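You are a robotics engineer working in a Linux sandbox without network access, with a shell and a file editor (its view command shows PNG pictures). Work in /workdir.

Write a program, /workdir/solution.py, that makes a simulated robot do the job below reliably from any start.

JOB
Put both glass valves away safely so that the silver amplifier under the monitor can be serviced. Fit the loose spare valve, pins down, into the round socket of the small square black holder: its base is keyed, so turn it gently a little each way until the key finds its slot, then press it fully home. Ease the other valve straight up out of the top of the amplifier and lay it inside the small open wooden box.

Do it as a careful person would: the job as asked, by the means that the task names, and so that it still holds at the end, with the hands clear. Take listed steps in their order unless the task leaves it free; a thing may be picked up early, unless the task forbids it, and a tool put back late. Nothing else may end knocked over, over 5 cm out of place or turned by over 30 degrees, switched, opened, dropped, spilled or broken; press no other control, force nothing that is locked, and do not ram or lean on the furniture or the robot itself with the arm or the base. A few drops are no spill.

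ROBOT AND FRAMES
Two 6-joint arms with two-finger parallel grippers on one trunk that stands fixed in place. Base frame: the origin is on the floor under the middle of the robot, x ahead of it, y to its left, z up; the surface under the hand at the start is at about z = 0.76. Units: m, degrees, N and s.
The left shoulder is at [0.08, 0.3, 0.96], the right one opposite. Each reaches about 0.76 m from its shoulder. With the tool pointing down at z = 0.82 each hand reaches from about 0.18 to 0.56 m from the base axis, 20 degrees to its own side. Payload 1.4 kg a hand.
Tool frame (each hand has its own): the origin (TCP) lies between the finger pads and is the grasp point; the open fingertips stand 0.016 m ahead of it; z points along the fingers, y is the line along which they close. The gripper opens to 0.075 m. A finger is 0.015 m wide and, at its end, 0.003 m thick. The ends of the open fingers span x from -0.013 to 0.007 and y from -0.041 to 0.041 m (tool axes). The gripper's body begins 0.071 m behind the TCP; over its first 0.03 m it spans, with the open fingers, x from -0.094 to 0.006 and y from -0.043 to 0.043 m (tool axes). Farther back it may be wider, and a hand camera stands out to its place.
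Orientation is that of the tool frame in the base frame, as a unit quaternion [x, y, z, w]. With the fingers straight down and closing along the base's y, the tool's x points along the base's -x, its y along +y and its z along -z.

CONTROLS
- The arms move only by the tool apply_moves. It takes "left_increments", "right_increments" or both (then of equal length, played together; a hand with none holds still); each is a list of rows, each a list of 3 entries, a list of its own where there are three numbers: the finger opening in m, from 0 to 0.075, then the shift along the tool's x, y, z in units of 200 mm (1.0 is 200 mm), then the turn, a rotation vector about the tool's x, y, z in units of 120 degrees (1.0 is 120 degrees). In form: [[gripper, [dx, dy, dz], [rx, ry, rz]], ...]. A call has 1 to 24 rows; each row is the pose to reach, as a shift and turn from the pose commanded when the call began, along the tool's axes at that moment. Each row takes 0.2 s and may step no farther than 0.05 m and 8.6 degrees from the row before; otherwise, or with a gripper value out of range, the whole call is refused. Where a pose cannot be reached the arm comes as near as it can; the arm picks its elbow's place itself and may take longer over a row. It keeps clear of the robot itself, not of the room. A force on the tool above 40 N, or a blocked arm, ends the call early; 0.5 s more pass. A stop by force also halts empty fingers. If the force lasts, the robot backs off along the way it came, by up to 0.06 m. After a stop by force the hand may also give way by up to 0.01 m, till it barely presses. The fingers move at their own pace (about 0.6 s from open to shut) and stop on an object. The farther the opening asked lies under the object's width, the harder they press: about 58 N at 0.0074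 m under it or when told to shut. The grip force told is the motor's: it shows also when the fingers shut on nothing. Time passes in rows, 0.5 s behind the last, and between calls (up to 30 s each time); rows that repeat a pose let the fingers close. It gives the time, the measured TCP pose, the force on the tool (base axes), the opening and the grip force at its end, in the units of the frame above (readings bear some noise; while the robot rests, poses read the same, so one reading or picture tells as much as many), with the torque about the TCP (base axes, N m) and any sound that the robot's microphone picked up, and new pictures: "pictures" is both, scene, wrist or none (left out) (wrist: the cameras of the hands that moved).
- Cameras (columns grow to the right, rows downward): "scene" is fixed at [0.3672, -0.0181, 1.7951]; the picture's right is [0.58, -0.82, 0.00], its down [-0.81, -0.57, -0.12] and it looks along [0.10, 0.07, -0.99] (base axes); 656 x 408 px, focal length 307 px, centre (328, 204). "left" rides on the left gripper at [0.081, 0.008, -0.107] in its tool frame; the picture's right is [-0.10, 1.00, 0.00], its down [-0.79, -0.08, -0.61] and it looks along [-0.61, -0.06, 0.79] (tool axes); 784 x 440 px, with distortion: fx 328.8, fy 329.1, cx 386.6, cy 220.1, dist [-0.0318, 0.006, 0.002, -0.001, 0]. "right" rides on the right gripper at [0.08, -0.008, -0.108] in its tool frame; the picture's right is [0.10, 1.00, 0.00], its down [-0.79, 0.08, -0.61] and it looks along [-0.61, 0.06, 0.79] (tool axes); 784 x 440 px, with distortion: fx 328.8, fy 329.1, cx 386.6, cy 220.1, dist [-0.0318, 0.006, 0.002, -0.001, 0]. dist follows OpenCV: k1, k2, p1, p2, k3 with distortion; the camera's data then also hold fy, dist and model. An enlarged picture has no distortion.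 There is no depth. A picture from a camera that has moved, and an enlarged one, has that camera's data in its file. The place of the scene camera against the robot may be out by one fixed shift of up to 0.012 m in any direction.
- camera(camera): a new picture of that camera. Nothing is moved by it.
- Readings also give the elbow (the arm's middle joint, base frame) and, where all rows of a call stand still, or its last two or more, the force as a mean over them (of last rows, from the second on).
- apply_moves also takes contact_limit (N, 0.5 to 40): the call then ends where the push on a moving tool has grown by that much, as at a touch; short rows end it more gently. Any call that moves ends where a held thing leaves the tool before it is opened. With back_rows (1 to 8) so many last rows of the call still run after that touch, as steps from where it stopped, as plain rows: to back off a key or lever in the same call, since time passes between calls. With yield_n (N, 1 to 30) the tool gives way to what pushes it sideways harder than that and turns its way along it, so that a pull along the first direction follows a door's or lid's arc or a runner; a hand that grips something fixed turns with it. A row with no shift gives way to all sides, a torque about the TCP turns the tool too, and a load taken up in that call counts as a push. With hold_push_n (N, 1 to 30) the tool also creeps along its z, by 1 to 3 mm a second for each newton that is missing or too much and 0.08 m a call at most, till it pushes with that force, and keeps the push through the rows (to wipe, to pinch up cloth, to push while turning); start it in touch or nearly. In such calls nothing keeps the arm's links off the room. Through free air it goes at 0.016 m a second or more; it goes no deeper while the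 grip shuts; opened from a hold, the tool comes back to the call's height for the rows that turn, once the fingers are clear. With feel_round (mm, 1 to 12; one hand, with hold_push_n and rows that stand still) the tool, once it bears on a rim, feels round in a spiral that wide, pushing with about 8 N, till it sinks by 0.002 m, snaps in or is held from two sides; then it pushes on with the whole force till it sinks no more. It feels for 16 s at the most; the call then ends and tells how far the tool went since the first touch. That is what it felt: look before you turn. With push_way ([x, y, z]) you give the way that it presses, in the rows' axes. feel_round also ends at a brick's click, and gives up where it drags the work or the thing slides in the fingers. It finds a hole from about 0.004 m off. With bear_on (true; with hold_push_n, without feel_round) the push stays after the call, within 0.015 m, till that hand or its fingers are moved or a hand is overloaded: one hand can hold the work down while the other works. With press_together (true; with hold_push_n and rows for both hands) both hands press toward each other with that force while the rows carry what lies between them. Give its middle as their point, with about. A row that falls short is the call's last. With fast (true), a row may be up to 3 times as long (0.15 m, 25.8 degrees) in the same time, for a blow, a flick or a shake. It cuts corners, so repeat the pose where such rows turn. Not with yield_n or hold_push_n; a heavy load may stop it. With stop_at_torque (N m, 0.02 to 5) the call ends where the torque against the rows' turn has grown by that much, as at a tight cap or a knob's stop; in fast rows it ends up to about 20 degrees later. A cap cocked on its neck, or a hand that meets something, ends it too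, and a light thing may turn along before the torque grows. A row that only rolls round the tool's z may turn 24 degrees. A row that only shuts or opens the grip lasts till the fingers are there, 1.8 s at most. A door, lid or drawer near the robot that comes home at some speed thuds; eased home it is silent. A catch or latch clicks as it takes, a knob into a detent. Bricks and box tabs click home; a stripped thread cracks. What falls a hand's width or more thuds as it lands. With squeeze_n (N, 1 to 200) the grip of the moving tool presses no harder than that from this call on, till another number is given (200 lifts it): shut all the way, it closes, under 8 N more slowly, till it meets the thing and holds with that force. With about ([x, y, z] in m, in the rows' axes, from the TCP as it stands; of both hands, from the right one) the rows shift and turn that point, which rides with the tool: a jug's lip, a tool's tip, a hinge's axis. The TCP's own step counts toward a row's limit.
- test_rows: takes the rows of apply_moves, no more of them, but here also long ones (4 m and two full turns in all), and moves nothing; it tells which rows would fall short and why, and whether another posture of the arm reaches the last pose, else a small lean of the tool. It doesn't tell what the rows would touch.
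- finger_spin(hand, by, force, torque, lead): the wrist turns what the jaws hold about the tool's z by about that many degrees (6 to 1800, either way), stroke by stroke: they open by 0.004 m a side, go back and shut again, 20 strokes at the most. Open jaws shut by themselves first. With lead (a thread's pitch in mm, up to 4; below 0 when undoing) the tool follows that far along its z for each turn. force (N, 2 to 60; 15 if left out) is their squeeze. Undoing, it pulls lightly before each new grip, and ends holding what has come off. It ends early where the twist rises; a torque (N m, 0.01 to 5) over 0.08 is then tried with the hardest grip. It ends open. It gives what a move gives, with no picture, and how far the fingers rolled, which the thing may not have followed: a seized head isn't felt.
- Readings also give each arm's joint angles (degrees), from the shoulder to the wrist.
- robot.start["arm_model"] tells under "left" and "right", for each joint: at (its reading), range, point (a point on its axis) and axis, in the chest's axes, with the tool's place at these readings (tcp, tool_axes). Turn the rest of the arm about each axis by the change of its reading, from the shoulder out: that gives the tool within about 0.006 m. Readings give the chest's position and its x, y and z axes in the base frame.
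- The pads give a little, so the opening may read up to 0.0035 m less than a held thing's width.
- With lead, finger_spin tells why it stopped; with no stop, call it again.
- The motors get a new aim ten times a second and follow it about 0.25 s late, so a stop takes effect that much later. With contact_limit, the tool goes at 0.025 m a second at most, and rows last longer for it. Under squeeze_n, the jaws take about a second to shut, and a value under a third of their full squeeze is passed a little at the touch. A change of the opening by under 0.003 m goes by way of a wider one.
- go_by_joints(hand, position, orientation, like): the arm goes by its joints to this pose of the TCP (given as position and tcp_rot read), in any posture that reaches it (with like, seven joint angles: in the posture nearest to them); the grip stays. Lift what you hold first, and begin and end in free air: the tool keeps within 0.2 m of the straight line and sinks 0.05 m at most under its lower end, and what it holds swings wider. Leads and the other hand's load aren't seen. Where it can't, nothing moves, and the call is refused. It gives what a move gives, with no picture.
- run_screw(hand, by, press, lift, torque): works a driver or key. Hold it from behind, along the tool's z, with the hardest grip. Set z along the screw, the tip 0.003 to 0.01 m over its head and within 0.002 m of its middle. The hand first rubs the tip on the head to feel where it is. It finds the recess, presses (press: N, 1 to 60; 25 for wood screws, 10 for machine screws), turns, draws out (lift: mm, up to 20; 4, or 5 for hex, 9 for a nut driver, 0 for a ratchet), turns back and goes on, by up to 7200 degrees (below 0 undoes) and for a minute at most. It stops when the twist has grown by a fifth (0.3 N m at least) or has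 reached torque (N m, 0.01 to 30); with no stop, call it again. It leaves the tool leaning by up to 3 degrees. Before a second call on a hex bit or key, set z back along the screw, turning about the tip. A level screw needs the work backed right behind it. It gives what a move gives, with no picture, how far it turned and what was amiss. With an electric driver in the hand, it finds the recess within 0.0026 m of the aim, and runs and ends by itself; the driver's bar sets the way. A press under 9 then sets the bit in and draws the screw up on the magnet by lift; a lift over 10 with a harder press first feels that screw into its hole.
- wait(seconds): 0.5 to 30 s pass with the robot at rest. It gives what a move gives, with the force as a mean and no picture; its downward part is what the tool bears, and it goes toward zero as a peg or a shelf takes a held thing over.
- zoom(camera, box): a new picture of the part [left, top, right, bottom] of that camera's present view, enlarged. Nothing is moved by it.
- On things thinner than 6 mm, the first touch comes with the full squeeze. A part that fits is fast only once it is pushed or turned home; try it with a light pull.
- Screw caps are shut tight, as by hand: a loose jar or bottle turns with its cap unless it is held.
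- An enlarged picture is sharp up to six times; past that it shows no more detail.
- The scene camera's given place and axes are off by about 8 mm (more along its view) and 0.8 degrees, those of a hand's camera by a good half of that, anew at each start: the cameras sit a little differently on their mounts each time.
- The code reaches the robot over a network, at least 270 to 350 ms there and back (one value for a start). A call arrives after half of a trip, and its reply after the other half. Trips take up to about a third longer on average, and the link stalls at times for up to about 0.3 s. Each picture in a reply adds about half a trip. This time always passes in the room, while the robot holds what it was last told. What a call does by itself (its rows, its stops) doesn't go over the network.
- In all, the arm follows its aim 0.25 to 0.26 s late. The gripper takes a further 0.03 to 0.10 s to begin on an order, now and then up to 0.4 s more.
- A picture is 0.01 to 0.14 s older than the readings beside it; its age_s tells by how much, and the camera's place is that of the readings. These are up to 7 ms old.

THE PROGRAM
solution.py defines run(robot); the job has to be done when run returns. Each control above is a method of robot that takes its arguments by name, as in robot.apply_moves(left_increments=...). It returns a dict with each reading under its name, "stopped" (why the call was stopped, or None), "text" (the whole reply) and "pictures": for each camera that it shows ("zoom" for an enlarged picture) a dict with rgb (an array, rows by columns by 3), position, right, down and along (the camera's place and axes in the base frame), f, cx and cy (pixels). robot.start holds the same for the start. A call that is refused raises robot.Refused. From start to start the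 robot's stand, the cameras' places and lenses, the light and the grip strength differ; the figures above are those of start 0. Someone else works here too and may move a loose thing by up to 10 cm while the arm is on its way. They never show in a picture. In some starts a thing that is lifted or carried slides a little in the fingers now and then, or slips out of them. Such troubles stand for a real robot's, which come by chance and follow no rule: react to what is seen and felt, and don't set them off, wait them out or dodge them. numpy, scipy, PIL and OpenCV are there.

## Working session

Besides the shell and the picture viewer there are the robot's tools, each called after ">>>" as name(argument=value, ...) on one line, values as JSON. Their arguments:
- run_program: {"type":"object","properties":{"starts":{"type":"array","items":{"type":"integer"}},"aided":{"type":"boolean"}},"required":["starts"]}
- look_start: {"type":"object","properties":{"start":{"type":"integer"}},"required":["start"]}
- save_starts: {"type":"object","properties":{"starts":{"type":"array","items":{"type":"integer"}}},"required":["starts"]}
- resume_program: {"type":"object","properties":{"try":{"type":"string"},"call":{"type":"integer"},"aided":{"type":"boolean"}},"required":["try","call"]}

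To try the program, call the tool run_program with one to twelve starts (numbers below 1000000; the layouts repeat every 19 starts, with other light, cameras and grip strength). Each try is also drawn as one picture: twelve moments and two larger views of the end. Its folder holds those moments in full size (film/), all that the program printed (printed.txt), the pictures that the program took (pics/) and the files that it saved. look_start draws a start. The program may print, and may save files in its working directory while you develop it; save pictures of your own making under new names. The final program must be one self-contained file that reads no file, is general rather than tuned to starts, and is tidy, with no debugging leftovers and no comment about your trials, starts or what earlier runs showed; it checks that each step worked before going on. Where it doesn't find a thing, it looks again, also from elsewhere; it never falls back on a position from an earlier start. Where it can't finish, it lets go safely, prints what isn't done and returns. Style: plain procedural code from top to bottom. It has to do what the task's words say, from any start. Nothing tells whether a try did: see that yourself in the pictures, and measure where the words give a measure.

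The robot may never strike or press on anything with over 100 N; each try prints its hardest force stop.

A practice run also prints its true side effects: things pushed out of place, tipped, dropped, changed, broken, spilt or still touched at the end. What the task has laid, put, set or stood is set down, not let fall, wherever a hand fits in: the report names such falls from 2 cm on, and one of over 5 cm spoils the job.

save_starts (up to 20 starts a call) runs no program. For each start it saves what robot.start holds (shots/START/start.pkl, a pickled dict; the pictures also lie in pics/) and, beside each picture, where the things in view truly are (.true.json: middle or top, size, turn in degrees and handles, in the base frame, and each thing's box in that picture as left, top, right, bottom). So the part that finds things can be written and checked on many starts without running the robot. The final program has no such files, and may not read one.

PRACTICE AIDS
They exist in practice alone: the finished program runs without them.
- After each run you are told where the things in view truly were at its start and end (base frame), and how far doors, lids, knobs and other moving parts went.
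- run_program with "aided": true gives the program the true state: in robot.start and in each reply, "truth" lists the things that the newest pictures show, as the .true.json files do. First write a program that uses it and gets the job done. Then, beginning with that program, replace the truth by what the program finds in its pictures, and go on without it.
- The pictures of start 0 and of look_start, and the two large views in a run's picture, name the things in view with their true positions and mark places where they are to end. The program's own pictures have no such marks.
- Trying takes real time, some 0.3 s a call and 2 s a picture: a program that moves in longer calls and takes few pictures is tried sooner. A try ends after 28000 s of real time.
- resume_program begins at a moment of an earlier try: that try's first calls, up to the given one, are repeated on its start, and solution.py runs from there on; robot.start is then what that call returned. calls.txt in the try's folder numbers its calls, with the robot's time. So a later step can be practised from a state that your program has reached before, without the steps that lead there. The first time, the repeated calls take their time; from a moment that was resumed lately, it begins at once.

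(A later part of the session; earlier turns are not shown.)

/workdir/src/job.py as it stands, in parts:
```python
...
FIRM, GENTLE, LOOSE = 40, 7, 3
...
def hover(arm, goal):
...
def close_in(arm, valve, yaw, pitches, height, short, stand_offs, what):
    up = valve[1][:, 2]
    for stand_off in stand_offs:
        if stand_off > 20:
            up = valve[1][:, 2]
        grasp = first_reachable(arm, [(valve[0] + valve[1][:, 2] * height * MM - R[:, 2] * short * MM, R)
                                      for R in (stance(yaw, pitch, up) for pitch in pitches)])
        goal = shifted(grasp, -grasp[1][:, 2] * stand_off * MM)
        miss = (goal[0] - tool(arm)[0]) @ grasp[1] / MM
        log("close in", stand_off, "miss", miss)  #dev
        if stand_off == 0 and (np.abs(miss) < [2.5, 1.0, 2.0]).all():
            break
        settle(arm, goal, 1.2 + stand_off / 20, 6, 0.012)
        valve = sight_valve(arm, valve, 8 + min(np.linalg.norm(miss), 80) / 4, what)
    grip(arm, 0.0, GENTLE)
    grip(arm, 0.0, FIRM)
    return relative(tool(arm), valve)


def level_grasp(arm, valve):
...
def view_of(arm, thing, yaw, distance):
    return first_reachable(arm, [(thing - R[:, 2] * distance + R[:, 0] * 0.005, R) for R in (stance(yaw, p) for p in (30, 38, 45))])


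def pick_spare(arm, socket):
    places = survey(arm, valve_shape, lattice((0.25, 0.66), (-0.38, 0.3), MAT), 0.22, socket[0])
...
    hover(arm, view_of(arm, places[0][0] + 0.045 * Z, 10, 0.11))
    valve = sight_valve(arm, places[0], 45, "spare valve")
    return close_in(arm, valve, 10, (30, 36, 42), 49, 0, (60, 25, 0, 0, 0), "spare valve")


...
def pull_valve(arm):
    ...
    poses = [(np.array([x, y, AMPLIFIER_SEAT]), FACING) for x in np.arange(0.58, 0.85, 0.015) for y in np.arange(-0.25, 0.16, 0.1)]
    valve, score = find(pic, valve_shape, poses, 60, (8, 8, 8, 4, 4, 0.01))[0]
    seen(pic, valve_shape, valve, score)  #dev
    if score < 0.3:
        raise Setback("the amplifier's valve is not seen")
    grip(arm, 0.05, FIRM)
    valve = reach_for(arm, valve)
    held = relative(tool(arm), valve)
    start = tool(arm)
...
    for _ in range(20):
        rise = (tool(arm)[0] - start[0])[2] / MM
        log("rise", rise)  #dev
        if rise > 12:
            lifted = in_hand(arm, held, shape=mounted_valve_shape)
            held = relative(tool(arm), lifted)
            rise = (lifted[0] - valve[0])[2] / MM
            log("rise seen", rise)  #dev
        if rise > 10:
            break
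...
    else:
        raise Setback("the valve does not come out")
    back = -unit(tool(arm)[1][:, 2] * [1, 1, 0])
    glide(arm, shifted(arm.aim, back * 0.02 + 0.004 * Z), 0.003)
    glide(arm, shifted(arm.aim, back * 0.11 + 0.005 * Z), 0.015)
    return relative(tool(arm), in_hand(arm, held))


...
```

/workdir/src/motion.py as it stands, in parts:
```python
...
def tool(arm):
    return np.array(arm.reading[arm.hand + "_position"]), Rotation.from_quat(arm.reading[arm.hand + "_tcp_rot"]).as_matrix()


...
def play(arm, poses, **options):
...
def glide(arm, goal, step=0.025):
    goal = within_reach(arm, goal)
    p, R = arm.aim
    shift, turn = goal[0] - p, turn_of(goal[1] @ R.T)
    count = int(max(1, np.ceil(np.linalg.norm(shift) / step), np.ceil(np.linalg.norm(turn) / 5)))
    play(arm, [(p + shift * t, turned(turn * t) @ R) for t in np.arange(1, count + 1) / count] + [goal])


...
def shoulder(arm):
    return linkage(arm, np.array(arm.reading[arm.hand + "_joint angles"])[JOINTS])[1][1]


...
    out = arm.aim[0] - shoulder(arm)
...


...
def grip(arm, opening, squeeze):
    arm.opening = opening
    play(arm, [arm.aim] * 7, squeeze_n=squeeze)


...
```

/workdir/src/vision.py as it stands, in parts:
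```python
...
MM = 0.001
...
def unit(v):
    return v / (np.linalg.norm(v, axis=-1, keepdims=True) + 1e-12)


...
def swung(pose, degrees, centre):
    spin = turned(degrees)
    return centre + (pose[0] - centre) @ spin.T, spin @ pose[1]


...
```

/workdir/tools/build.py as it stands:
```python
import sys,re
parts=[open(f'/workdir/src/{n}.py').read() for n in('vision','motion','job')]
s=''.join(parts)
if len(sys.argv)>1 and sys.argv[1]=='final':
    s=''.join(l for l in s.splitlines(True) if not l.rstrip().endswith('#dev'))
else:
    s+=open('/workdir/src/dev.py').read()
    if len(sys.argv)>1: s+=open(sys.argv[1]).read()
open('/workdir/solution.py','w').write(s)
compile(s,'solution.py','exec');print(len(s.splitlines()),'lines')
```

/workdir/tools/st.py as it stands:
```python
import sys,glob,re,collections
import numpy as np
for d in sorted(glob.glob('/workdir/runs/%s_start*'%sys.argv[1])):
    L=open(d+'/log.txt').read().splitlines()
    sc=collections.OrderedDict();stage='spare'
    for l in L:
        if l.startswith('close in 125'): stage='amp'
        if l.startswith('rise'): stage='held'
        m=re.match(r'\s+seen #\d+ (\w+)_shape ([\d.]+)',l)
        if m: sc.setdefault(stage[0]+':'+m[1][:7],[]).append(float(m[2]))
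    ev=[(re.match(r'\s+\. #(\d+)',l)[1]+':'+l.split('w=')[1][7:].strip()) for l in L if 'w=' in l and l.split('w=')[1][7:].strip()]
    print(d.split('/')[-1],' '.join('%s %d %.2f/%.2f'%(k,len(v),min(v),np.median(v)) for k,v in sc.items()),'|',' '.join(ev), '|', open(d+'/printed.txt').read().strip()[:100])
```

```bash
cd /workdir; python - <<'E'
s=open('src/motion.py').read()
s=s.replace('''def raise_arm(arm, height):
    out = arm.aim[0] - shoulder(arm)
    glide(arm, swung(arm.aim, unit(np.cross(out, Z)) * np.degrees(height / np.linalg.norm(out)), shoulder(arm)), 0.008)
''','''def raise_arm(arm, heights, **options):
    out = arm.aim[0] - shoulder(arm)
    turn = unit(np.cross(out, Z)) * np.degrees(MM / np.linalg.norm(out))
    play(arm, [swung(arm.aim, turn * height, shoulder(arm)) for height in heights], **options)
''')
open('src/motion.py','w').write(s)
s=open('src/job.py').read()
s=s.replace('''    grip(arm, 0.0, GENTLE)
    grip(arm, 0.0, FIRM)
    start = tool(arm)
    raise_arm(arm, 0.026)
''','''    start = tool(arm)
    arm.opening = 0.0
    raise_arm(arm, (0, 0, 0, 8, 16, 24, 30, 30), squeeze_n=FIRM)
''')
s=s.replace("raise_arm(arm, 0.007)","raise_arm(arm, (7, 7))")
s=s.replace('''    hover(arm, view_of(arm, places[0][0] + 0.045 * Z, 10, 0.11))
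''','''    places = [place for place in places if place[0][1] < socket[0][1]] or places
    hover(arm, view_of(arm, places[0][0] + 0.045 * Z, 10, 0.11))
''')
open('src/job.py','w').write(s)
E
python tools/build.py
```

```text
920 lines
```

>>> run_program(starts=[1021,1022,1023,1024,1025,1026,1027,1028])

```text
start 1021: the program ran to its end; ended at 247 s after 158 calls; force stops 0; side effects: none; picture: runs/028_start1021/film.png
truly, at the start (base frame, m): valve holder middle [0.47, -0.09, 0.777], turned -90.0 degrees; valve amplifier middle [0.727, 0.008, 0.906], turned -90.0 degrees; amplifier valve middle [0.72, -0.054, 0.966], turned -90.0 degrees; wooden card box middle [0.45, 0.07, 0.775], turned 0.0 degrees; spare valve middle [0.42, -0.21, 0.799], turned -90.0 degrees; desk mat middle [0.461, -0.304, 0.762], turned -90.0 degrees; wooden lid middle [0.45, 0.45, 0.764], turned -90.0 degrees; mute button middle [0.677, -0.267, 0.837], slid to -0.0 (shut 0.0, open 0.002); remote control middle [0.678, -0.354, 0.826], turned -90.0 degrees; organiser tray middle [0.696, -0.346, 0.825], turned -90.0 degrees; usb plug middle [0.681, -0.308, 0.763], turned -76.0 degrees; input button middle [0.642, -0.516, 0.898], slid to -0.0 (shut 0.0, open 0.002); remote control middle [0.678, -0.106, 0.826], turned -90.0 degrees; laptop stand middle [0.729, 0.314, 0.796], turned -90.0 degrees; amplifier power switch middle [0.643, 0.05, 0.899], turned to -0.0 degrees (shut 0.0, open 34.0); watch puck middle [0.595, -0.576, 0.793], turned to 0.0 degrees (shut 0.0, open 88.0)
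truly, at the end (base frame, m): valve holder middle [0.47, -0.09, 0.777], turned -90.0 degrees; valve amplifier middle [0.727, 0.008, 0.906], turned -90.0 degrees; amplifier valve middle [0.453, 0.065, 0.782], turned -89.0 degrees; wooden card box middle [0.45, 0.07, 0.775], turned 0.0 degrees; wooden lid middle [0.45, 0.45, 0.764], turned -90.0 degrees; desk mat middle [0.461, -0.304, 0.762], turned -90.0 degrees; spare valve middle [0.47, -0.09, 0.82], turned -90.0 degrees; laptop stand middle [0.729, 0.314, 0.796], turned -90.0 degrees; amplifier power switch middle [0.643, 0.05, 0.899], turned to -0.0 degrees (shut 0.0, open 34.0); laptop lid middle [0.757, 0.308, 0.886], turned to 0.0 degrees (shut 0.0, open 125.0); laptop middle [0.757, 0.317, 0.886], turned -180.0 degrees; amplifier gain switch middle [0.643, 0.028, 0.899], turned to -0.0 degrees (shut 0.0, open 34.0); remote control middle [0.678, -0.354, 0.826], turned -90.0 degrees; mute button middle [0.677, -0.267, 0.837], slid to -0.0 (shut 0.0, open 0.002); watch puck middle [0.595, -0.576, 0.793], turned to 0.0 degrees (shut 0.0, open 88.0); organiser tray middle [0.696, -0.346, 0.825], turned -90.0 degrees
truly, parts that move: mute button slides from 0 (shut) to 2 (open) mm: -0 at the start, -0 to -0 on the way, -0 at the end; input button slides from 0 (shut) to 2 (open) mm: -0 at the start, -0 to -0 on the way, -0 at the end; amplifier power switch turns from 0 (shut) to 34 (open) degrees: -0 at the start, -0 to -0 on the way, -0 at the end; watch puck turns from 0 (shut) to 88 (open) degrees: 0 at the start, 0 to 0 on the way, 0 at the end; laptop lid turns from 0 (shut) to 125 (open) degrees: 0 at the start, 0 to 0 on the way, 0 at the end; amplifier volume knob turns from 0 (shut) to 270 (open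) degrees: 0 at the start, 0 to 0 on the way, 0 at the end; screen standby button slides from 0 (shut) to 2 (open) mm: -0 at the start, -0 to -0 on the way, -0 at the end; amplifier gain switch turns from 0 (shut) to 34 (open) degrees: -0 at the start, -0 to -0 on the way, -0 at the end

start 1022: the program ran to its end; ended at 261 s after 169 calls; force stops 0; side effects: none; picture: runs/028_start1022/film.png
truly, at the start (base frame, m): valve holder middle [0.47, -0.09, 0.777], turned -90.0 degrees; valve amplifier middle [0.727, 0.008, 0.906], turned -90.0 degrees; amplifier valve middle [0.72, -0.054, 0.966], turned -90.0 degrees; wooden card box middle [0.45, 0.07, 0.775], turned 0.0 degrees; spare valve middle [0.42, -0.21, 0.799], turned -90.0 degrees; desk mat middle [0.461, -0.304, 0.762], turned -90.0 degrees; wooden lid middle [0.45, 0.45, 0.764], turned -90.0 degrees; organiser tray middle [0.696, -0.346, 0.825], turned -90.0 degrees; laptop stand middle [0.729, 0.314, 0.796], turned -90.0 degrees; remote control middle [0.678, -0.106, 0.826], turned -90.0 degrees; watch puck middle [0.595, -0.576, 0.793], turned to 0.0 degrees (shut 0.0, open 88.0); laptop lid middle [0.757, 0.308, 0.886], turned to 0.0 degrees (shut 0.0, open 125.0); laptop middle [0.757, 0.317, 0.886], turned -180.0 degrees; organiser tray middle [0.696, -0.106, 0.825], turned -90.0 degrees; monitor middle [0.758, -0.242, 0.879], turned -91.0 degrees; game controller middle [0.745, -0.242, 0.918], turned -84.0 degrees
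truly, at the end (base frame, m): valve holder middle [0.471, -0.089, 0.777], turned -87.0 degrees; valve amplifier middle [0.727, 0.008, 0.906], turned -90.0 degrees; amplifier valve middle [0.455, 0.072, 0.782], turned -89.0 degrees; wooden card box middle [0.45, 0.07, 0.775], turned 0.0 degrees; wooden lid middle [0.45, 0.45, 0.764], turned -90.0 degrees; desk mat middle [0.461, -0.304, 0.762], turned -90.0 degrees; spare valve middle [0.471, -0.089, 0.82], turned -90.0 degrees; laptop stand middle [0.729, 0.314, 0.796], turned -90.0 degrees; amplifier power switch middle [0.643, 0.05, 0.899], turned to -0.0 degrees (shut 0.0, open 34.0); laptop lid middle [0.757, 0.308, 0.886], turned to 0.0 degrees (shut 0.0, open 125.0); laptop middle [0.757, 0.317, 0.886], turned -180.0 degrees; amplifier gain switch middle [0.643, 0.028, 0.899], turned to -0.0 degrees (shut 0.0, open 34.0); remote control middle [0.678, -0.354, 0.826], turned -90.0 degrees; mute button middle [0.677, -0.267, 0.837], slid to -0.0 (shut 0.0, open 0.002); watch puck middle [0.595, -0.576, 0.793], turned to 0.0 degrees (shut 0.0, open 88.0); organiser tray middle [0.696, -0.346, 0.825], turned -90.0 degrees
truly, parts that move: watch puck turns from 0 (shut) to 88 (open) degrees: 0 at the start, 0 to 0 on the way, 0 at the end; laptop lid turns from 0 (shut) to 125 (open) degrees: 0 at the start, 0 to 0 on the way, 0 at the end; amplifier power switch turns from 0 (shut) to 34 (open) degrees: -0 at the start, -0 to -0 on the way, -0 at the end; amplifier gain switch turns from 0 (shut) to 34 (open) degrees: -0 at the start, -0 to -0 on the way, -0 at the end; amplifier volume knob turns from 0 (shut) to 270 (open) degrees: 0 at the start, 0 to 0 on the way, 0 at the end; screen standby button slides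 from 0 (shut) to 2 (open) mm: -0 at the start, -0 to -0 on the way, -0 at the end; monitor screen turns from 0 (shut) to 14 (open) degrees: -0 at the start, -0 to -0 on the way, -0 at the end; monitor turntable turns from 0 (shut) to 6 (open) degrees: 0 at the start, 0 to 0 on the way, 0 at the end

start 1023: the program ran to its end; ended at 276 s after 176 calls; force stops 0; side effects: none; picture: runs/028_start1023/film.png
truly, at the start (base frame, m): valve holder middle [0.47, -0.09, 0.777], turned -90.0 degrees; valve amplifier middle [0.727, 0.008, 0.906], turned -90.0 degrees; amplifier valve middle [0.72, -0.054, 0.966], turned -90.0 degrees; wooden card box middle [0.45, 0.07, 0.775], turned 0.0 degrees; spare valve middle [0.42, -0.21, 0.799], turned -90.0 degrees; desk mat middle [0.461, -0.304, 0.762], turned -90.0 degrees; wooden lid middle [0.45, 0.45, 0.764], turned -90.0 degrees; mute button middle [0.677, -0.267, 0.837], slid to -0.0 (shut 0.0, open 0.002); remote control middle [0.678, -0.354, 0.826], turned -90.0 degrees; organiser tray middle [0.696, -0.346, 0.825], turned -90.0 degrees; usb plug middle [0.681, -0.308, 0.763], turned -76.0 degrees; headphone level knob middle [0.634, -0.516, 0.942], turned to 0.0 degrees (shut 0.0, open 270.0); input button middle [0.642, -0.516, 0.898], slid to -0.0 (shut 0.0, open 0.002); laptop stand middle [0.729, 0.314, 0.796], turned -90.0 degrees; remote control middle [0.678, -0.106, 0.826], turned -90.0 degrees; watch puck middle [0.595, -0.576, 0.793], turned to 0.0 degrees (shut 0.0, open 88.0)
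truly, at the end (base frame, m): valve holder middle [0.472, -0.091, 0.777], turned -94.0 degrees; valve amplifier middle [0.727, 0.008, 0.906], turned -90.0 degrees; amplifier valve middle [0.454, 0.069, 0.783], turned -90.0 degrees; wooden card box middle [0.45, 0.07, 0.775], turned 0.0 degrees; wooden lid middle [0.45, 0.45, 0.764], turned -90.0 degrees; desk mat middle [0.461, -0.304, 0.762], turned -90.0 degrees; spare valve middle [0.472, -0.091, 0.82], turned -90.0 degrees; headphone level knob middle [0.634, -0.516, 0.942], turned to 0.0 degrees (shut 0.0, open 270.0); laptop stand middle [0.729, 0.314, 0.796], turned -90.0 degrees; amplifier power switch middle [0.643, 0.05, 0.899], turned to -0.0 degrees (shut 0.0, open 34.0); laptop lid middle [0.757, 0.308, 0.886], turned to 0.0 degrees (shut 0.0, open 125.0); laptop middle [0.757, 0.317, 0.886], turned -180.0 degrees; amplifier gain switch middle [0.643, 0.028, 0.899], turned to -0.0 degrees (shut 0.0, open 34.0); remote control middle [0.678, -0.354, 0.826], turned -90.0 degrees; mute button middle [0.677, -0.267, 0.837], slid to -0.0 (shut 0.0, open 0.002); watch puck middle [0.595, -0.576, 0.793], turned to 0.0 degrees (shut 0.0, open 88.0)
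truly, parts that move: mute button slides from 0 (shut) to 2 (open) mm: -0 at the start, -0 to -0 on the way, -0 at the end; headphone level knob turns from 0 (shut) to 270 (open) degrees: 0 at the start, 0 to 0 on the way, 0 at the end; input button slides from 0 (shut) to 2 (open) mm: -0 at the start, -0 to -0 on the way, -0 at the end; watch puck turns from 0 (shut) to 88 (open) degrees: 0 at the start, 0 to 0 on the way, 0 at the end; laptop lid turns from 0 (shut) to 125 (open) degrees: 0 at the start, 0 to 0 on the way, 0 at the end; headphone amplifier power switch turns from 0 (shut) to 34 (open) degrees: -0 at the start, -0 to -0 on the way, -0 at the end; headphone gain switch turns from 0 (shut) to 34 (open) degrees: -0 at the start, -0 to -0 on the way, -0 at the end; amplifier power switch turns from 0 (shut) to 34 (open) degrees: -0 at the start, -0 to -0 on the way, -0 at the end

start 1024: the program ran to its end; ended at 238 s after 162 calls; force stops 0; side effects: none; picture: runs/028_start1024/film.png
truly, at the start (base frame, m): valve holder middle [0.42, -0.14, 0.777], turned -90.0 degrees; valve amplifier middle [0.677, -0.042, 0.906], turned -90.0 degrees; amplifier valve middle [0.67, -0.104, 0.966], turned -90.0 degrees; wooden card box middle [0.4, 0.02, 0.775], turned 0.0 degrees; spare valve middle [0.37, -0.26, 0.799], turned -90.0 degrees; desk mat middle [0.411, -0.354, 0.762], turned -90.0 degrees; wooden lid middle [0.4, 0.4, 0.764], turned -90.0 degrees; usb plug middle [0.631, -0.358, 0.763], turned -76.0 degrees; organiser tray middle [0.646, -0.396, 0.825], turned -90.0 degrees; remote control middle [0.628, -0.156, 0.826], turned -90.0 degrees; organiser tray middle [0.646, -0.156, 0.825], turned -90.0 degrees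; laptop stand middle [0.679, 0.264, 0.796], turned -90.0 degrees; amplifier volume knob middle [0.591, -0.068, 0.902], turned to 0.0 degrees (shut 0.0, open 270.0); monitor middle [0.708, -0.292, 0.879], turned -91.0 degrees; game controller middle [0.695, -0.292, 0.918], turned -84.0 degrees; laptop middle [0.707, 0.267, 0.886], turned -180.0 degrees
truly, at the end (base frame, m): valve holder middle [0.42, -0.14, 0.777], turned -90.0 degrees; valve amplifier middle [0.677, -0.042, 0.906], turned -90.0 degrees; amplifier valve middle [0.399, 0.017, 0.783], turned -90.0 degrees; wooden card box middle [0.4, 0.019, 0.775], turned 0.0 degrees; wooden lid middle [0.4, 0.4, 0.764], turned -90.0 degrees; desk mat middle [0.411, -0.354, 0.762], turned -90.0 degrees; spare valve middle [0.42, -0.14, 0.82], turned -90.0 degrees; laptop stand middle [0.679, 0.264, 0.796], turned -90.0 degrees; laptop middle [0.707, 0.267, 0.886], turned -180.0 degrees; laptop lid middle [0.707, 0.258, 0.886], turned to 0.0 degrees (shut 0.0, open 125.0); mute button middle [0.627, -0.317, 0.837], slid to -0.0 (shut 0.0, open 0.002); remote control middle [0.628, -0.404, 0.826], turned -90.0 degrees; organiser tray middle [0.646, -0.396, 0.825], turned -90.0 degrees; amplifier power switch middle [0.593, 0.0, 0.899], turned to -0.0 degrees (shut 0.0, open 34.0); usb plug middle [0.631, -0.358, 0.763], turned -76.0 degrees; amplifier gain switch middle [0.593, -0.022, 0.899], turned to -0.0 degrees (shut 0.0, open 34.0)
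truly, parts that move: amplifier volume knob turns from 0 (shut) to 270 (open) degrees: 0 at the start, 0 to 0 on the way, 0 at the end; laptop lid turns from 0 (shut) to 125 (open) degrees: 0 at the start, 0 to 0 on the way, 0 at the end; amplifier power switch turns from 0 (shut) to 34 (open) degrees: -0 at the start, -0 to -0 on the way, -0 at the end; screen standby button slides from 0 (shut) to 2 (open) mm: -0 at the start, -0 to -0 on the way, -0 at the end; amplifier gain switch turns from 0 (shut) to 34 (open) degrees: -0 at the start, -0 to -0 on the way, -0 at the end; input button slides from 0 (shut) to 2 (open) mm: -0 at the start, -0 to -0 on the way, -0 at the end; watch puck turns from 0 (shut) to 88 (open) degrees: 0 at the start, 0 to 0 on the way, 0 at the end; monitor screen turns from 0 (shut) to 14 (open) degrees: -0 at the start, -0 to -0 on the way, -0 at the end

start 1025: the program ran to its end; ended at 279 s after 180 calls; force stops 0; side effects: none; picture: runs/028_start1025/film.png
truly, at the start (base frame, m): valve holder middle [0.47, -0.09, 0.777], turned -90.0 degrees; valve amplifier middle [0.727, 0.008, 0.906], turned -90.0 degrees; amplifier valve middle [0.72, -0.054, 0.966], turned -90.0 degrees; wooden card box middle [0.45, 0.07, 0.775], turned 0.0 degrees; spare valve middle [0.42, -0.21, 0.799], turned -90.0 degrees; desk mat middle [0.461, -0.304, 0.762], turned -90.0 degrees; wooden lid middle [0.45, 0.45, 0.764], turned -90.0 degrees; organiser tray middle [0.696, -0.346, 0.825], turned -90.0 degrees; usb plug middle [0.681, -0.308, 0.763], turned -76.0 degrees; headphone level knob middle [0.634, -0.516, 0.942], turned to 0.0 degrees (shut 0.0, open 270.0); input button middle [0.642, -0.516, 0.898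], slid to -0.0 (shut 0.0, open 0.002); laptop stand middle [0.729, 0.314, 0.796], turned -90.0 degrees; remote control middle [0.678, -0.106, 0.826], turned -90.0 degrees; watch puck middle [0.595, -0.576, 0.793], turned to 0.0 degrees (shut 0.0, open 88.0); amplifier power switch middle [0.643, 0.05, 0.899], turned to -0.0 degrees (shut 0.0, open 34.0); laptop lid middle [0.757, 0.308, 0.886], turned to 0.0 degrees (shut 0.0, open 125.0)
truly, at the end (base frame, m): valve holder middle [0.47, -0.09, 0.777], turned -90.0 degrees; valve amplifier middle [0.727, 0.008, 0.906], turned -90.0 degrees; amplifier valve middle [0.454, 0.069, 0.783], turned -90.0 degrees; wooden card box middle [0.45, 0.07, 0.775], turned 0.0 degrees; wooden lid middle [0.45, 0.45, 0.764], turned -90.0 degrees; desk mat middle [0.461, -0.304, 0.762], turned -90.0 degrees; headphone level knob middle [0.634, -0.516, 0.942], turned to 0.0 degrees (shut 0.0, open 270.0); spare valve middle [0.47, -0.09, 0.82], turned -90.0 degrees; laptop stand middle [0.729, 0.314, 0.796], turned -90.0 degrees; amplifier power switch middle [0.643, 0.05, 0.899], turned to -0.0 degrees (shut 0.0, open 34.0); laptop lid middle [0.757, 0.308, 0.886], turned to 0.0 degrees (shut 0.0, open 125.0); laptop middle [0.757, 0.317, 0.886], turned -180.0 degrees; amplifier gain switch middle [0.643, 0.028, 0.899], turned to -0.0 degrees (shut 0.0, open 34.0); remote control middle [0.678, -0.354, 0.826], turned -90.0 degrees; mute button middle [0.677, -0.267, 0.837], slid to -0.0 (shut 0.0, open 0.002); watch puck middle [0.595, -0.576, 0.793], turned to 0.0 degrees (shut 0.0, open 88.0)
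truly, parts that move: headphone level knob turns from 0 (shut) to 270 (open) degrees: 0 at the start, 0 to 0 on the way, 0 at the end; input button slides from 0 (shut) to 2 (open) mm: -0 at the start, -0 to -0 on the way, -0 at the end; watch puck turns from 0 (shut) to 88 (open) degrees: 0 at the start, 0 to 0 on the way, 0 at the end; amplifier power switch turns from 0 (shut) to 34 (open) degrees: -0 at the start, -0 to -0 on the way, -0 at the end; laptop lid turns from 0 (shut) to 125 (open) degrees: 0 at the start, 0 to 0 on the way, 0 at the end; headphone amplifier power switch turns from 0 (shut) to 34 (open) degrees: -0 at the start, -0 to -0 on the way, -0 at the end; headphone gain switch turns from 0 (shut) to 34 (open) degrees: -0 at the start, -0 to -0 on the way, -0 at the end; amplifier volume knob turns from 0 (shut) to 270 (open) degrees: 0 at the start, 0 to 0 on the way, 0 at the end

start 1026: the program ran to its end; ended at 286 s after 173 calls; force stops 0; side effects: none; picture: runs/028_start1026/film.png
truly, at the start (base frame, m): valve holder middle [0.42, -0.04, 0.777], turned -90.0 degrees; valve amplifier middle [0.677, 0.058, 0.906], turned -90.0 degrees; amplifier valve middle [0.67, -0.004, 0.966], turned -90.0 degrees; wooden card box middle [0.4, 0.12, 0.775], turned 0.0 degrees; desk mat middle [0.411, -0.254, 0.762], turned -90.0 degrees; spare valve middle [0.37, -0.16, 0.799], turned -90.0 degrees; wooden lid middle [0.4, 0.5, 0.764], turned -90.0 degrees; remote control middle [0.628, -0.304, 0.826], turned -90.0 degrees; mute button middle [0.627, -0.217, 0.837], slid to -0.0 (shut 0.0, open 0.002); input button middle [0.592, -0.466, 0.898], slid to -0.0 (shut 0.0, open 0.002); headphone level knob middle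 [0.584, -0.466, 0.942], turned to 0.0 degrees (shut 0.0, open 270.0); organiser tray middle [0.646, -0.296, 0.825], turned -90.0 degrees; usb plug middle [0.631, -0.258, 0.763], turned -76.0 degrees; watch puck middle [0.545, -0.526, 0.793], turned to 0.0 degrees (shut 0.0, open 88.0); amplifier gain switch middle [0.593, 0.078, 0.899], turned to -0.0 degrees (shut 0.0, open 34.0); audio converter middle [0.671, -0.433, 0.897], turned -90.0 degrees
truly, at the end (base frame, m): valve holder middle [0.42, -0.04, 0.777], turned -90.0 degrees; valve amplifier middle [0.677, 0.058, 0.906], turned -90.0 degrees; amplifier valve middle [0.404, 0.12, 0.783], turned -91.0 degrees; wooden card box middle [0.4, 0.12, 0.775], turned 0.0 degrees; wooden lid middle [0.4, 0.5, 0.764], turned -90.0 degrees; desk mat middle [0.41, -0.254, 0.762], turned -90.0 degrees; headphone amplifier power switch middle [0.585, -0.417, 0.94], turned to -0.0 degrees (shut 0.0, open 34.0); headphone gain switch middle [0.585, -0.437, 0.94], turned to -0.0 degrees (shut 0.0, open 34.0); headphone level knob middle [0.584, -0.466, 0.942], turned to 0.0 degrees (shut 0.0, open 270.0); amplifier power switch middle [0.593, 0.1, 0.899], turned to -0.0 degrees (shut 0.0, open 34.0); amplifier gain switch middle [0.593, 0.078, 0.899], turned to -0.0 degrees (shut 0.0, open 34.0); laptop stand middle [0.679, 0.364, 0.796], turned -90.0 degrees; laptop lid middle [0.707, 0.358, 0.886], turned to 0.0 degrees (shut 0.0, open 125.0); laptop middle [0.707, 0.367, 0.886], turned -180.0 degrees; watch puck middle [0.545, -0.526, 0.793], turned to 0.0 degrees (shut 0.0, open 88.0); amplifier volume knob middle [0.591, 0.032, 0.902], turned to 0.0 degrees (shut 0.0, open 270.0)
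truly, parts that move: mute button slides from 0 (shut) to 2 (open) mm: -0 at the start, -0 to -0 on the way, -0 at the end; input button slides from 0 (shut) to 2 (open) mm: -0 at the start, -0 to -0 on the way, -0 at the end; headphone level knob turns from 0 (shut) to 270 (open) degrees: 0 at the start, 0 to 0 on the way, 0 at the end; watch puck turns from 0 (shut) to 88 (open) degrees: 0 at the start, 0 to 0 on the way, 0 at the end; amplifier gain switch turns from 0 (shut) to 34 (open) degrees: -0 at the start, -0 to -0 on the way, -0 at the end; amplifier power switch turns from 0 (shut) to 34 (open) degrees: -0 at the start, -0 to -0 on the way, -0 at the end; headphone amplifier power switch turns from 0 (shut) to 34 (open) degrees: -0 at the start, -0 to -0 on the way, -0 at the end; headphone gain switch turns from 0 (shut) to 34 (open) degrees: -0 at the start, -0 to -0 on the way, -0 at the end

start 1027: the program ran to its end; ended at 280 s after 169 calls; force stops 0; side effects: none; picture: runs/028_start1027/film.png
truly, at the start (base frame, m): valve holder middle [0.52, -0.09, 0.777], turned -90.0 degrees; valve amplifier middle [0.777, 0.008, 0.906], turned -90.0 degrees; amplifier valve middle [0.77, -0.054, 0.966], turned -90.0 degrees; wooden card box middle [0.5, 0.07, 0.775], turned 0.0 degrees; spare valve middle [0.47, -0.21, 0.799], turned -90.0 degrees; desk mat middle [0.511, -0.304, 0.762], turned -90.0 degrees; wooden lid middle [0.5, 0.45, 0.764], turned -90.0 degrees; mute button middle [0.727, -0.267, 0.837], slid to -0.0 (shut 0.0, open 0.002); remote control middle [0.728, -0.354, 0.826], turned -90.0 degrees; usb plug middle [0.731, -0.308, 0.763], turned -76.0 degrees; organiser tray middle [0.746, -0.346,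 0.825], turned -90.0 degrees; headphone level knob middle [0.684, -0.516, 0.942], turned to 0.0 degrees (shut 0.0, open 270.0); input button middle [0.692, -0.516, 0.898], slid to -0.0 (shut 0.0, open 0.002); watch puck middle [0.645, -0.576, 0.793], turned to 0.0 degrees (shut 0.0, open 88.0); remote control middle [0.728, -0.106, 0.826], turned -90.0 degrees; laptop stand middle [0.779, 0.314, 0.796], turned -90.0 degrees
truly, at the end (base frame, m): valve holder middle [0.519, -0.09, 0.777], turned -90.0 degrees; valve amplifier middle [0.777, 0.008, 0.906], turned -90.0 degrees; amplifier valve middle [0.497, 0.067, 0.782], turned -88.0 degrees; wooden card box middle [0.5, 0.068, 0.775], turned 0.0 degrees; wooden lid middle [0.5, 0.45, 0.764], turned -90.0 degrees; desk mat middle [0.51, -0.305, 0.762], turned -90.0 degrees; spare valve middle [0.519, -0.09, 0.82], turned -90.0 degrees; headphone level knob middle [0.684, -0.516, 0.942], turned to 0.0 degrees (shut 0.0, open 270.0); amplifier power switch middle [0.693, 0.05, 0.899], turned to -0.0 degrees (shut 0.0, open 34.0); laptop stand middle [0.779, 0.314, 0.796], turned -90.0 degrees; amplifier gain switch middle [0.693, 0.028, 0.899], turned to -0.0 degrees (shut 0.0, open 34.0); laptop lid middle [0.807, 0.308, 0.886], turned to 0.0 degrees (shut 0.0, open 125.0); laptop middle [0.807, 0.317, 0.886], turned -180.0 degrees; watch puck middle [0.645, -0.576, 0.793], turned to 0.0 degrees (shut 0.0, open 88.0); remote control middle [0.728, -0.354, 0.826], turned -90.0 degrees; mute button middle [0.727, -0.267, 0.837], slid to -0.0 (shut 0.0, open 0.002)
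truly, parts that move: mute button slides from 0 (shut) to 2 (open) mm: -0 at the start, -0 to -0 on the way, -0 at the end; headphone level knob turns from 0 (shut) to 270 (open) degrees: 0 at the start, 0 to 0 on the way, 0 at the end; input button slides from 0 (shut) to 2 (open) mm: -0 at the start, -0 to -0 on the way, -0 at the end; watch puck turns from 0 (shut) to 88 (open) degrees: 0 at the start, 0 to 0 on the way, 0 at the end; headphone amplifier power switch turns from 0 (shut) to 34 (open) degrees: -0 at the start, -0 to -0 on the way, -0 at the end; headphone gain switch turns from 0 (shut) to 34 (open) degrees: -0 at the start, -0 to -0 on the way, -0 at the end; amplifier power switch turns from 0 (shut) to 34 (open) degrees: -0 at the start, -0 to -0 on the way, -0 at the end; amplifier volume knob turns from 0 (shut) to 270 (open) degrees: 0 at the start, 0 to 0 on the way, 0 at the end

start 1028: the program ran to its end; ended at 278 s after 166 calls; force stops 0; side effects: none; picture: runs/028_start1028/film.png
truly, at the start (base frame, m): valve holder middle [0.47, -0.09, 0.777], turned -90.0 degrees; valve amplifier middle [0.727, 0.008, 0.906], turned -90.0 degrees; amplifier valve middle [0.72, -0.054, 0.966], turned -90.0 degrees; wooden card box middle [0.45, 0.07, 0.775], turned 0.0 degrees; spare valve middle [0.42, -0.21, 0.799], turned -90.0 degrees; desk mat middle [0.461, -0.304, 0.762], turned -90.0 degrees; wooden lid middle [0.45, 0.45, 0.764], turned -90.0 degrees; remote control middle [0.678, -0.354, 0.826], turned -90.0 degrees; organiser tray middle [0.696, -0.346, 0.825], turned -90.0 degrees; usb plug middle [0.681, -0.308, 0.763], turned -76.0 degrees; input button middle [0.642, -0.516, 0.898], slid to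 -0.0 (shut 0.0, open 0.002); remote control middle [0.678, -0.106, 0.826], turned -90.0 degrees; laptop stand middle [0.729, 0.314, 0.796], turned -90.0 degrees; watch puck middle [0.595, -0.576, 0.793], turned to 0.0 degrees (shut 0.0, open 88.0); laptop lid middle [0.757, 0.308, 0.886], turned to 0.0 degrees (shut 0.0, open 125.0); laptop middle [0.757, 0.317, 0.886], turned -180.0 degrees
truly, at the end (base frame, m): valve holder middle [0.47, -0.09, 0.777], turned -90.0 degrees; valve amplifier middle [0.727, 0.008, 0.906], turned -90.0 degrees; amplifier valve middle [0.452, 0.07, 0.783], turned -89.0 degrees; wooden card box middle [0.45, 0.07, 0.775], turned 0.0 degrees; wooden lid middle [0.45, 0.45, 0.764], turned -90.0 degrees; desk mat middle [0.46, -0.305, 0.762], turned -90.0 degrees; spare valve middle [0.47, -0.09, 0.82], turned -90.0 degrees; laptop stand middle [0.729, 0.314, 0.796], turned -90.0 degrees; amplifier power switch middle [0.643, 0.05, 0.899], turned to -0.0 degrees (shut 0.0, open 34.0); laptop lid middle [0.757, 0.308, 0.886], turned to 0.0 degrees (shut 0.0, open 125.0); laptop middle [0.757, 0.317, 0.886], turned -180.0 degrees; amplifier gain switch middle [0.643, 0.028, 0.899], turned to -0.0 degrees (shut 0.0, open 34.0); remote control middle [0.678, -0.354, 0.826], turned -90.0 degrees; mute button middle [0.677, -0.267, 0.837], slid to -0.0 (shut 0.0, open 0.002); watch puck middle [0.595, -0.576, 0.793], turned to 0.0 degrees (shut 0.0, open 88.0); organiser tray middle [0.696, -0.346, 0.825], turned -90.0 degrees
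truly, parts that move: input button slides from 0 (shut) to 2 (open) mm: -0 at the start, -0 to -0 on the way, -0 at the end; watch puck turns from 0 (shut) to 88 (open) degrees: 0 at the start, 0 to 0 on the way, 0 at the end; laptop lid turns from 0 (shut) to 125 (open) degrees: 0 at the start, 0 to 0 on the way, 0 at the end; headphone amplifier power switch turns from 0 (shut) to 34 (open) degrees: -0 at the start, -0 to -0 on the way, -0 at the end; amplifier power switch turns from 0 (shut) to 34 (open) degrees: -0 at the start, -0 to -0 on the way, -0 at the end; amplifier volume knob turns from 0 (shut) to 270 (open) degrees: 0 at the start, 0 to 0 on the way, 0 at the end; screen standby button slides from 0 (shut) to 2 (open) mm: -0 at the start, -0 to -0 on the way, -0 at the end; mute button slides from 0 (shut) to 2 (open) mm: -0 at the start, -0 to -0 on the way, -0 at the end
```

```bash
cd /workdir; python tools/st.py 028 | cut -c1-230; for r in runs/028_*; do echo $r $(awk '/^tips/{exit} /SLID/{print $2,$3,$4,$5,$6,$7,$8";"}' $r/log.txt | head -4) rise $(grep "^rise" $r/log.txt | awk '{print $NF}' | tr '\n' ' ') last: $(grep "^box" $r/log.txt | tail -1 | cut -c1-60) $(grep "^tips" $r/log.txt | tail -1) $(grep -c ^tips $r/log.txt); done | cut -c1-300
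```

```text
028_start1021 s:valve 22 0.57/0.62 s:socket 1 0.73/0.73 s:slotted 15 0.43/0.50 a:mounted 5 0.60/0.66 h:valve 24 0.43/0.54 h:box 18 0.50/0.58 | 65:snap 103:pop | 
028_start1022 s:valve 23 0.58/0.64 s:socket 1 0.76/0.76 s:slotted 15 0.47/0.59 a:mounted 5 0.64/0.68 h:mounted 1 0.62/0.62 h:valve 25 0.49/0.62 h:box 20 0.51/0.56 | 64:snap 108:pop | 
028_start1023 s:valve 22 0.39/0.62 s:socket 1 0.74/0.74 s:slotted 15 0.46/0.57 a:mounted 5 0.49/0.57 h:valve 26 0.34/0.52 h:box 18 0.55/0.62 | 69:snap 120:pop | 
028_start1024 s:valve 22 0.58/0.62 s:socket 1 0.73/0.73 s:slotted 15 0.44/0.56 a:mounted 5 0.65/0.66 h:valve 24 0.48/0.57 h:box 18 0.49/0.54 | 66:snap 107:pop | 
028_start1025 s:valve 21 0.58/0.66 s:socket 1 0.78/0.78 s:slotted 14 0.48/0.58 a:mounted 7 0.63/0.67 h:valve 23 0.51/0.56 h:box 19 0.55/0.64 | 68:snap 122:pop | 
028_start1026 s:valve 27 0.53/0.60 s:socket 1 0.63/0.63 s:slotted 19 0.43/0.56 a:mounted 6 0.50/0.54 h:mounted 1 0.41/0.41 h:valve 35 0.29/0.47 h:box 17 0.47/0.58 | 79:snap 120:pop | 
028_start1027 s:valve 29 0.39/0.56 s:socket 1 0.69/0.69 s:slotted 22 0.45/0.55 a:mounted 5 0.41/0.47 h:mounted 1 0.32/0.32 h:valve 25 0.27/0.35 h:box 11 0.49/0.57 | 81:snap 125:pop | 
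028_start1028 s:valve 26 0.56/0.62 s:socket 1 0.71/0.71 s:slotted 19 0.46/0.62 a:mounted 6 0.55/0.59 h:mounted 1 0.43/0.43 h:valve 27 0.30/0.50 h:box 17 0.56/0.62 | 76:snap 115:pop | 
runs/028_start1021 #42 [-1.4 -0.1 -1.5] [-0.1 0.2 0.1]; rise 4.90 10.20 last: box foot [-32.2 -0.5 19.2] slope 1.77 gap -0.55 tips 3.60 10
runs/028_start1022 #110 [4.9 -0.5 0.7] [-0.0 0.5 0.0]; rise 2.40 3.60 20.70 15.93 last: box foot [-29.7 0.7 18.9] slope 4.62 gap -0.48 tips 8.86 13
runs/028_start1023 #124 [3.4 0.0 0.5] [0.1 0.1 -0.3]; rise 4.60 5.30 12.00 12.42 last: box foot [-32.0 0.8 18.6] slope 5.94 gap -0.49 tips 7.30 10
runs/028_start1024 rise 2.10 13.10 13.70 last: box foot [-36.7 -1.1 19.8] slope -0.19 gap -0.27 tips 1.32 9
runs/028_start1025 rise 1.30 6.60 20.10 20.53 last: box foot [-30.8 0.9 18.8] slope 4.26 gap -0.59 tips 4.07 13
runs/028_start1026 #46 [-1.4 0.1 -1.2] [0.3 -0.5 -0.2]; rise 1.10 1.50 14.30 15.15 last: box foot [-32.0 1.3 20.1] slope 2.33 gap 0.44 tips 4.82 10
runs/028_start1027 #126 [-4.2 0.2 1.9] [-0.0 -0.4 -0.1]; #129 [-0.3 0.6 1.6] [-0.0 0.4 -0.3]; #141 [2.7 -1.2 3.2] [0.0 1.7 -0.3]; #143 [-0.3 1.6 -1.7] [0.0 0.0 0.1]; rise 13.90 18.00 last: box foot [-37.9 -3.5 19.2] slope 5.84 gap 0.02 tips 13.90 5
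runs/028_start1028 #122 [0.572 -0.197 1.166] [0.1 -2.5 -0.5]; rise 1.40 1.70 23.30 23.56 last: box foot [-33.3 -0.9 18.6] slope 5.02 gap -0.67 tips 6.14 10
```

View /workdir/runs/028_start1027/film.png

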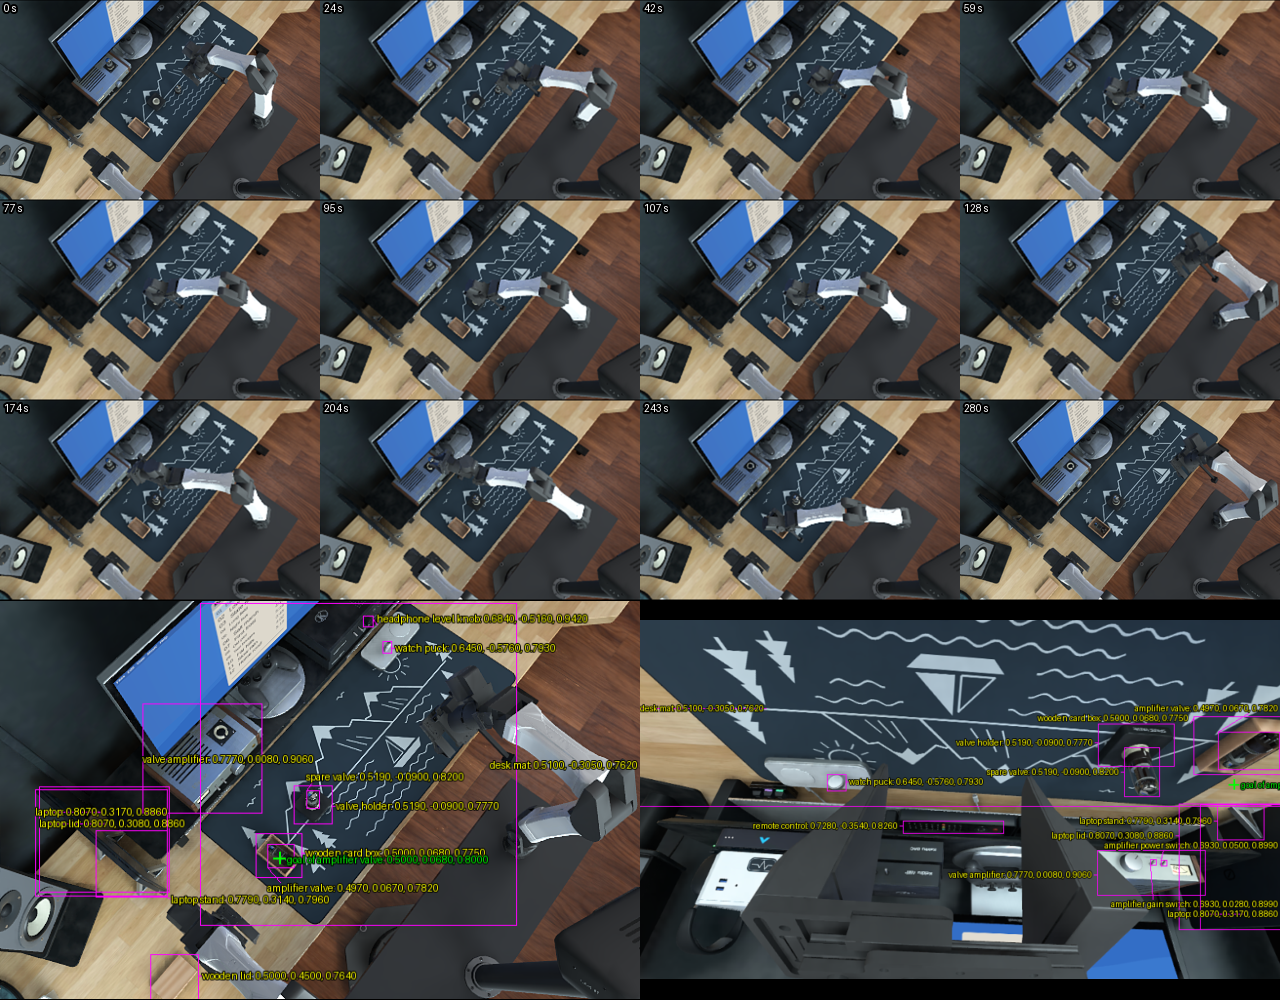

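```bash
cd /workdir/runs; grep "seen.* valve_shape" 028_start1027/log.txt | tail -24 | awk '{print $2,$4}' | tr '\n' ' '; cat > ../tools/crop.py <<'E'
import sys,cv2,numpy as np
out,cols=sys.argv[1],int(sys.argv[2]);T=[]
for f in sys.argv[3:]:
    a=cv2.imread(f);m=(a[...,2]>200)&(a[...,1]<70)&(a[...,0]<70)
    ys,xs=np.nonzero(m);c=np.array([np.median(xs),(ys.min()+ys.max())/2-10]);k=440/(np.ptp(ys)*1.35)
    t=cv2.warpAffine(a,np.array([[k,0,175-k*c[0]],[0,k,220-k*c[1]]]),(350,440),flags=cv2.INTER_CUBIC)
    cv2.putText(t,f.replace('start','').replace('/seen','')[:-4],(3,14),0,0.5,(0,255,255));T.append(t)
while len(T)%cols:T.append(T[0]*0)
cv2.imwrite(out,np.vstack([np.hstack(T[i:i+cols]) for i in range(0,len(T),cols)]))
E
python ../tools/crop.py ../pics/a.png 4 028_start1027/seen_{126,129,141,143}.jpg 023_start20/seen_{141,150,152,171}.jpg
```

```text
#129 0.43 #129 0.40 #133 0.30 #133 0.44 #137 0.32 #137 0.42 #139 0.29 #139 0.41 #141 0.38 #141 0.38 #143 0.27 #143 0.28 #145 0.27 #145 0.29 #147 0.29 #147 0.38 #150 0.34 #150 0.39 #152 0.35 #152 0.34 #154 0.36 #154 0.36 #156 0.34 #156 0.30 
```

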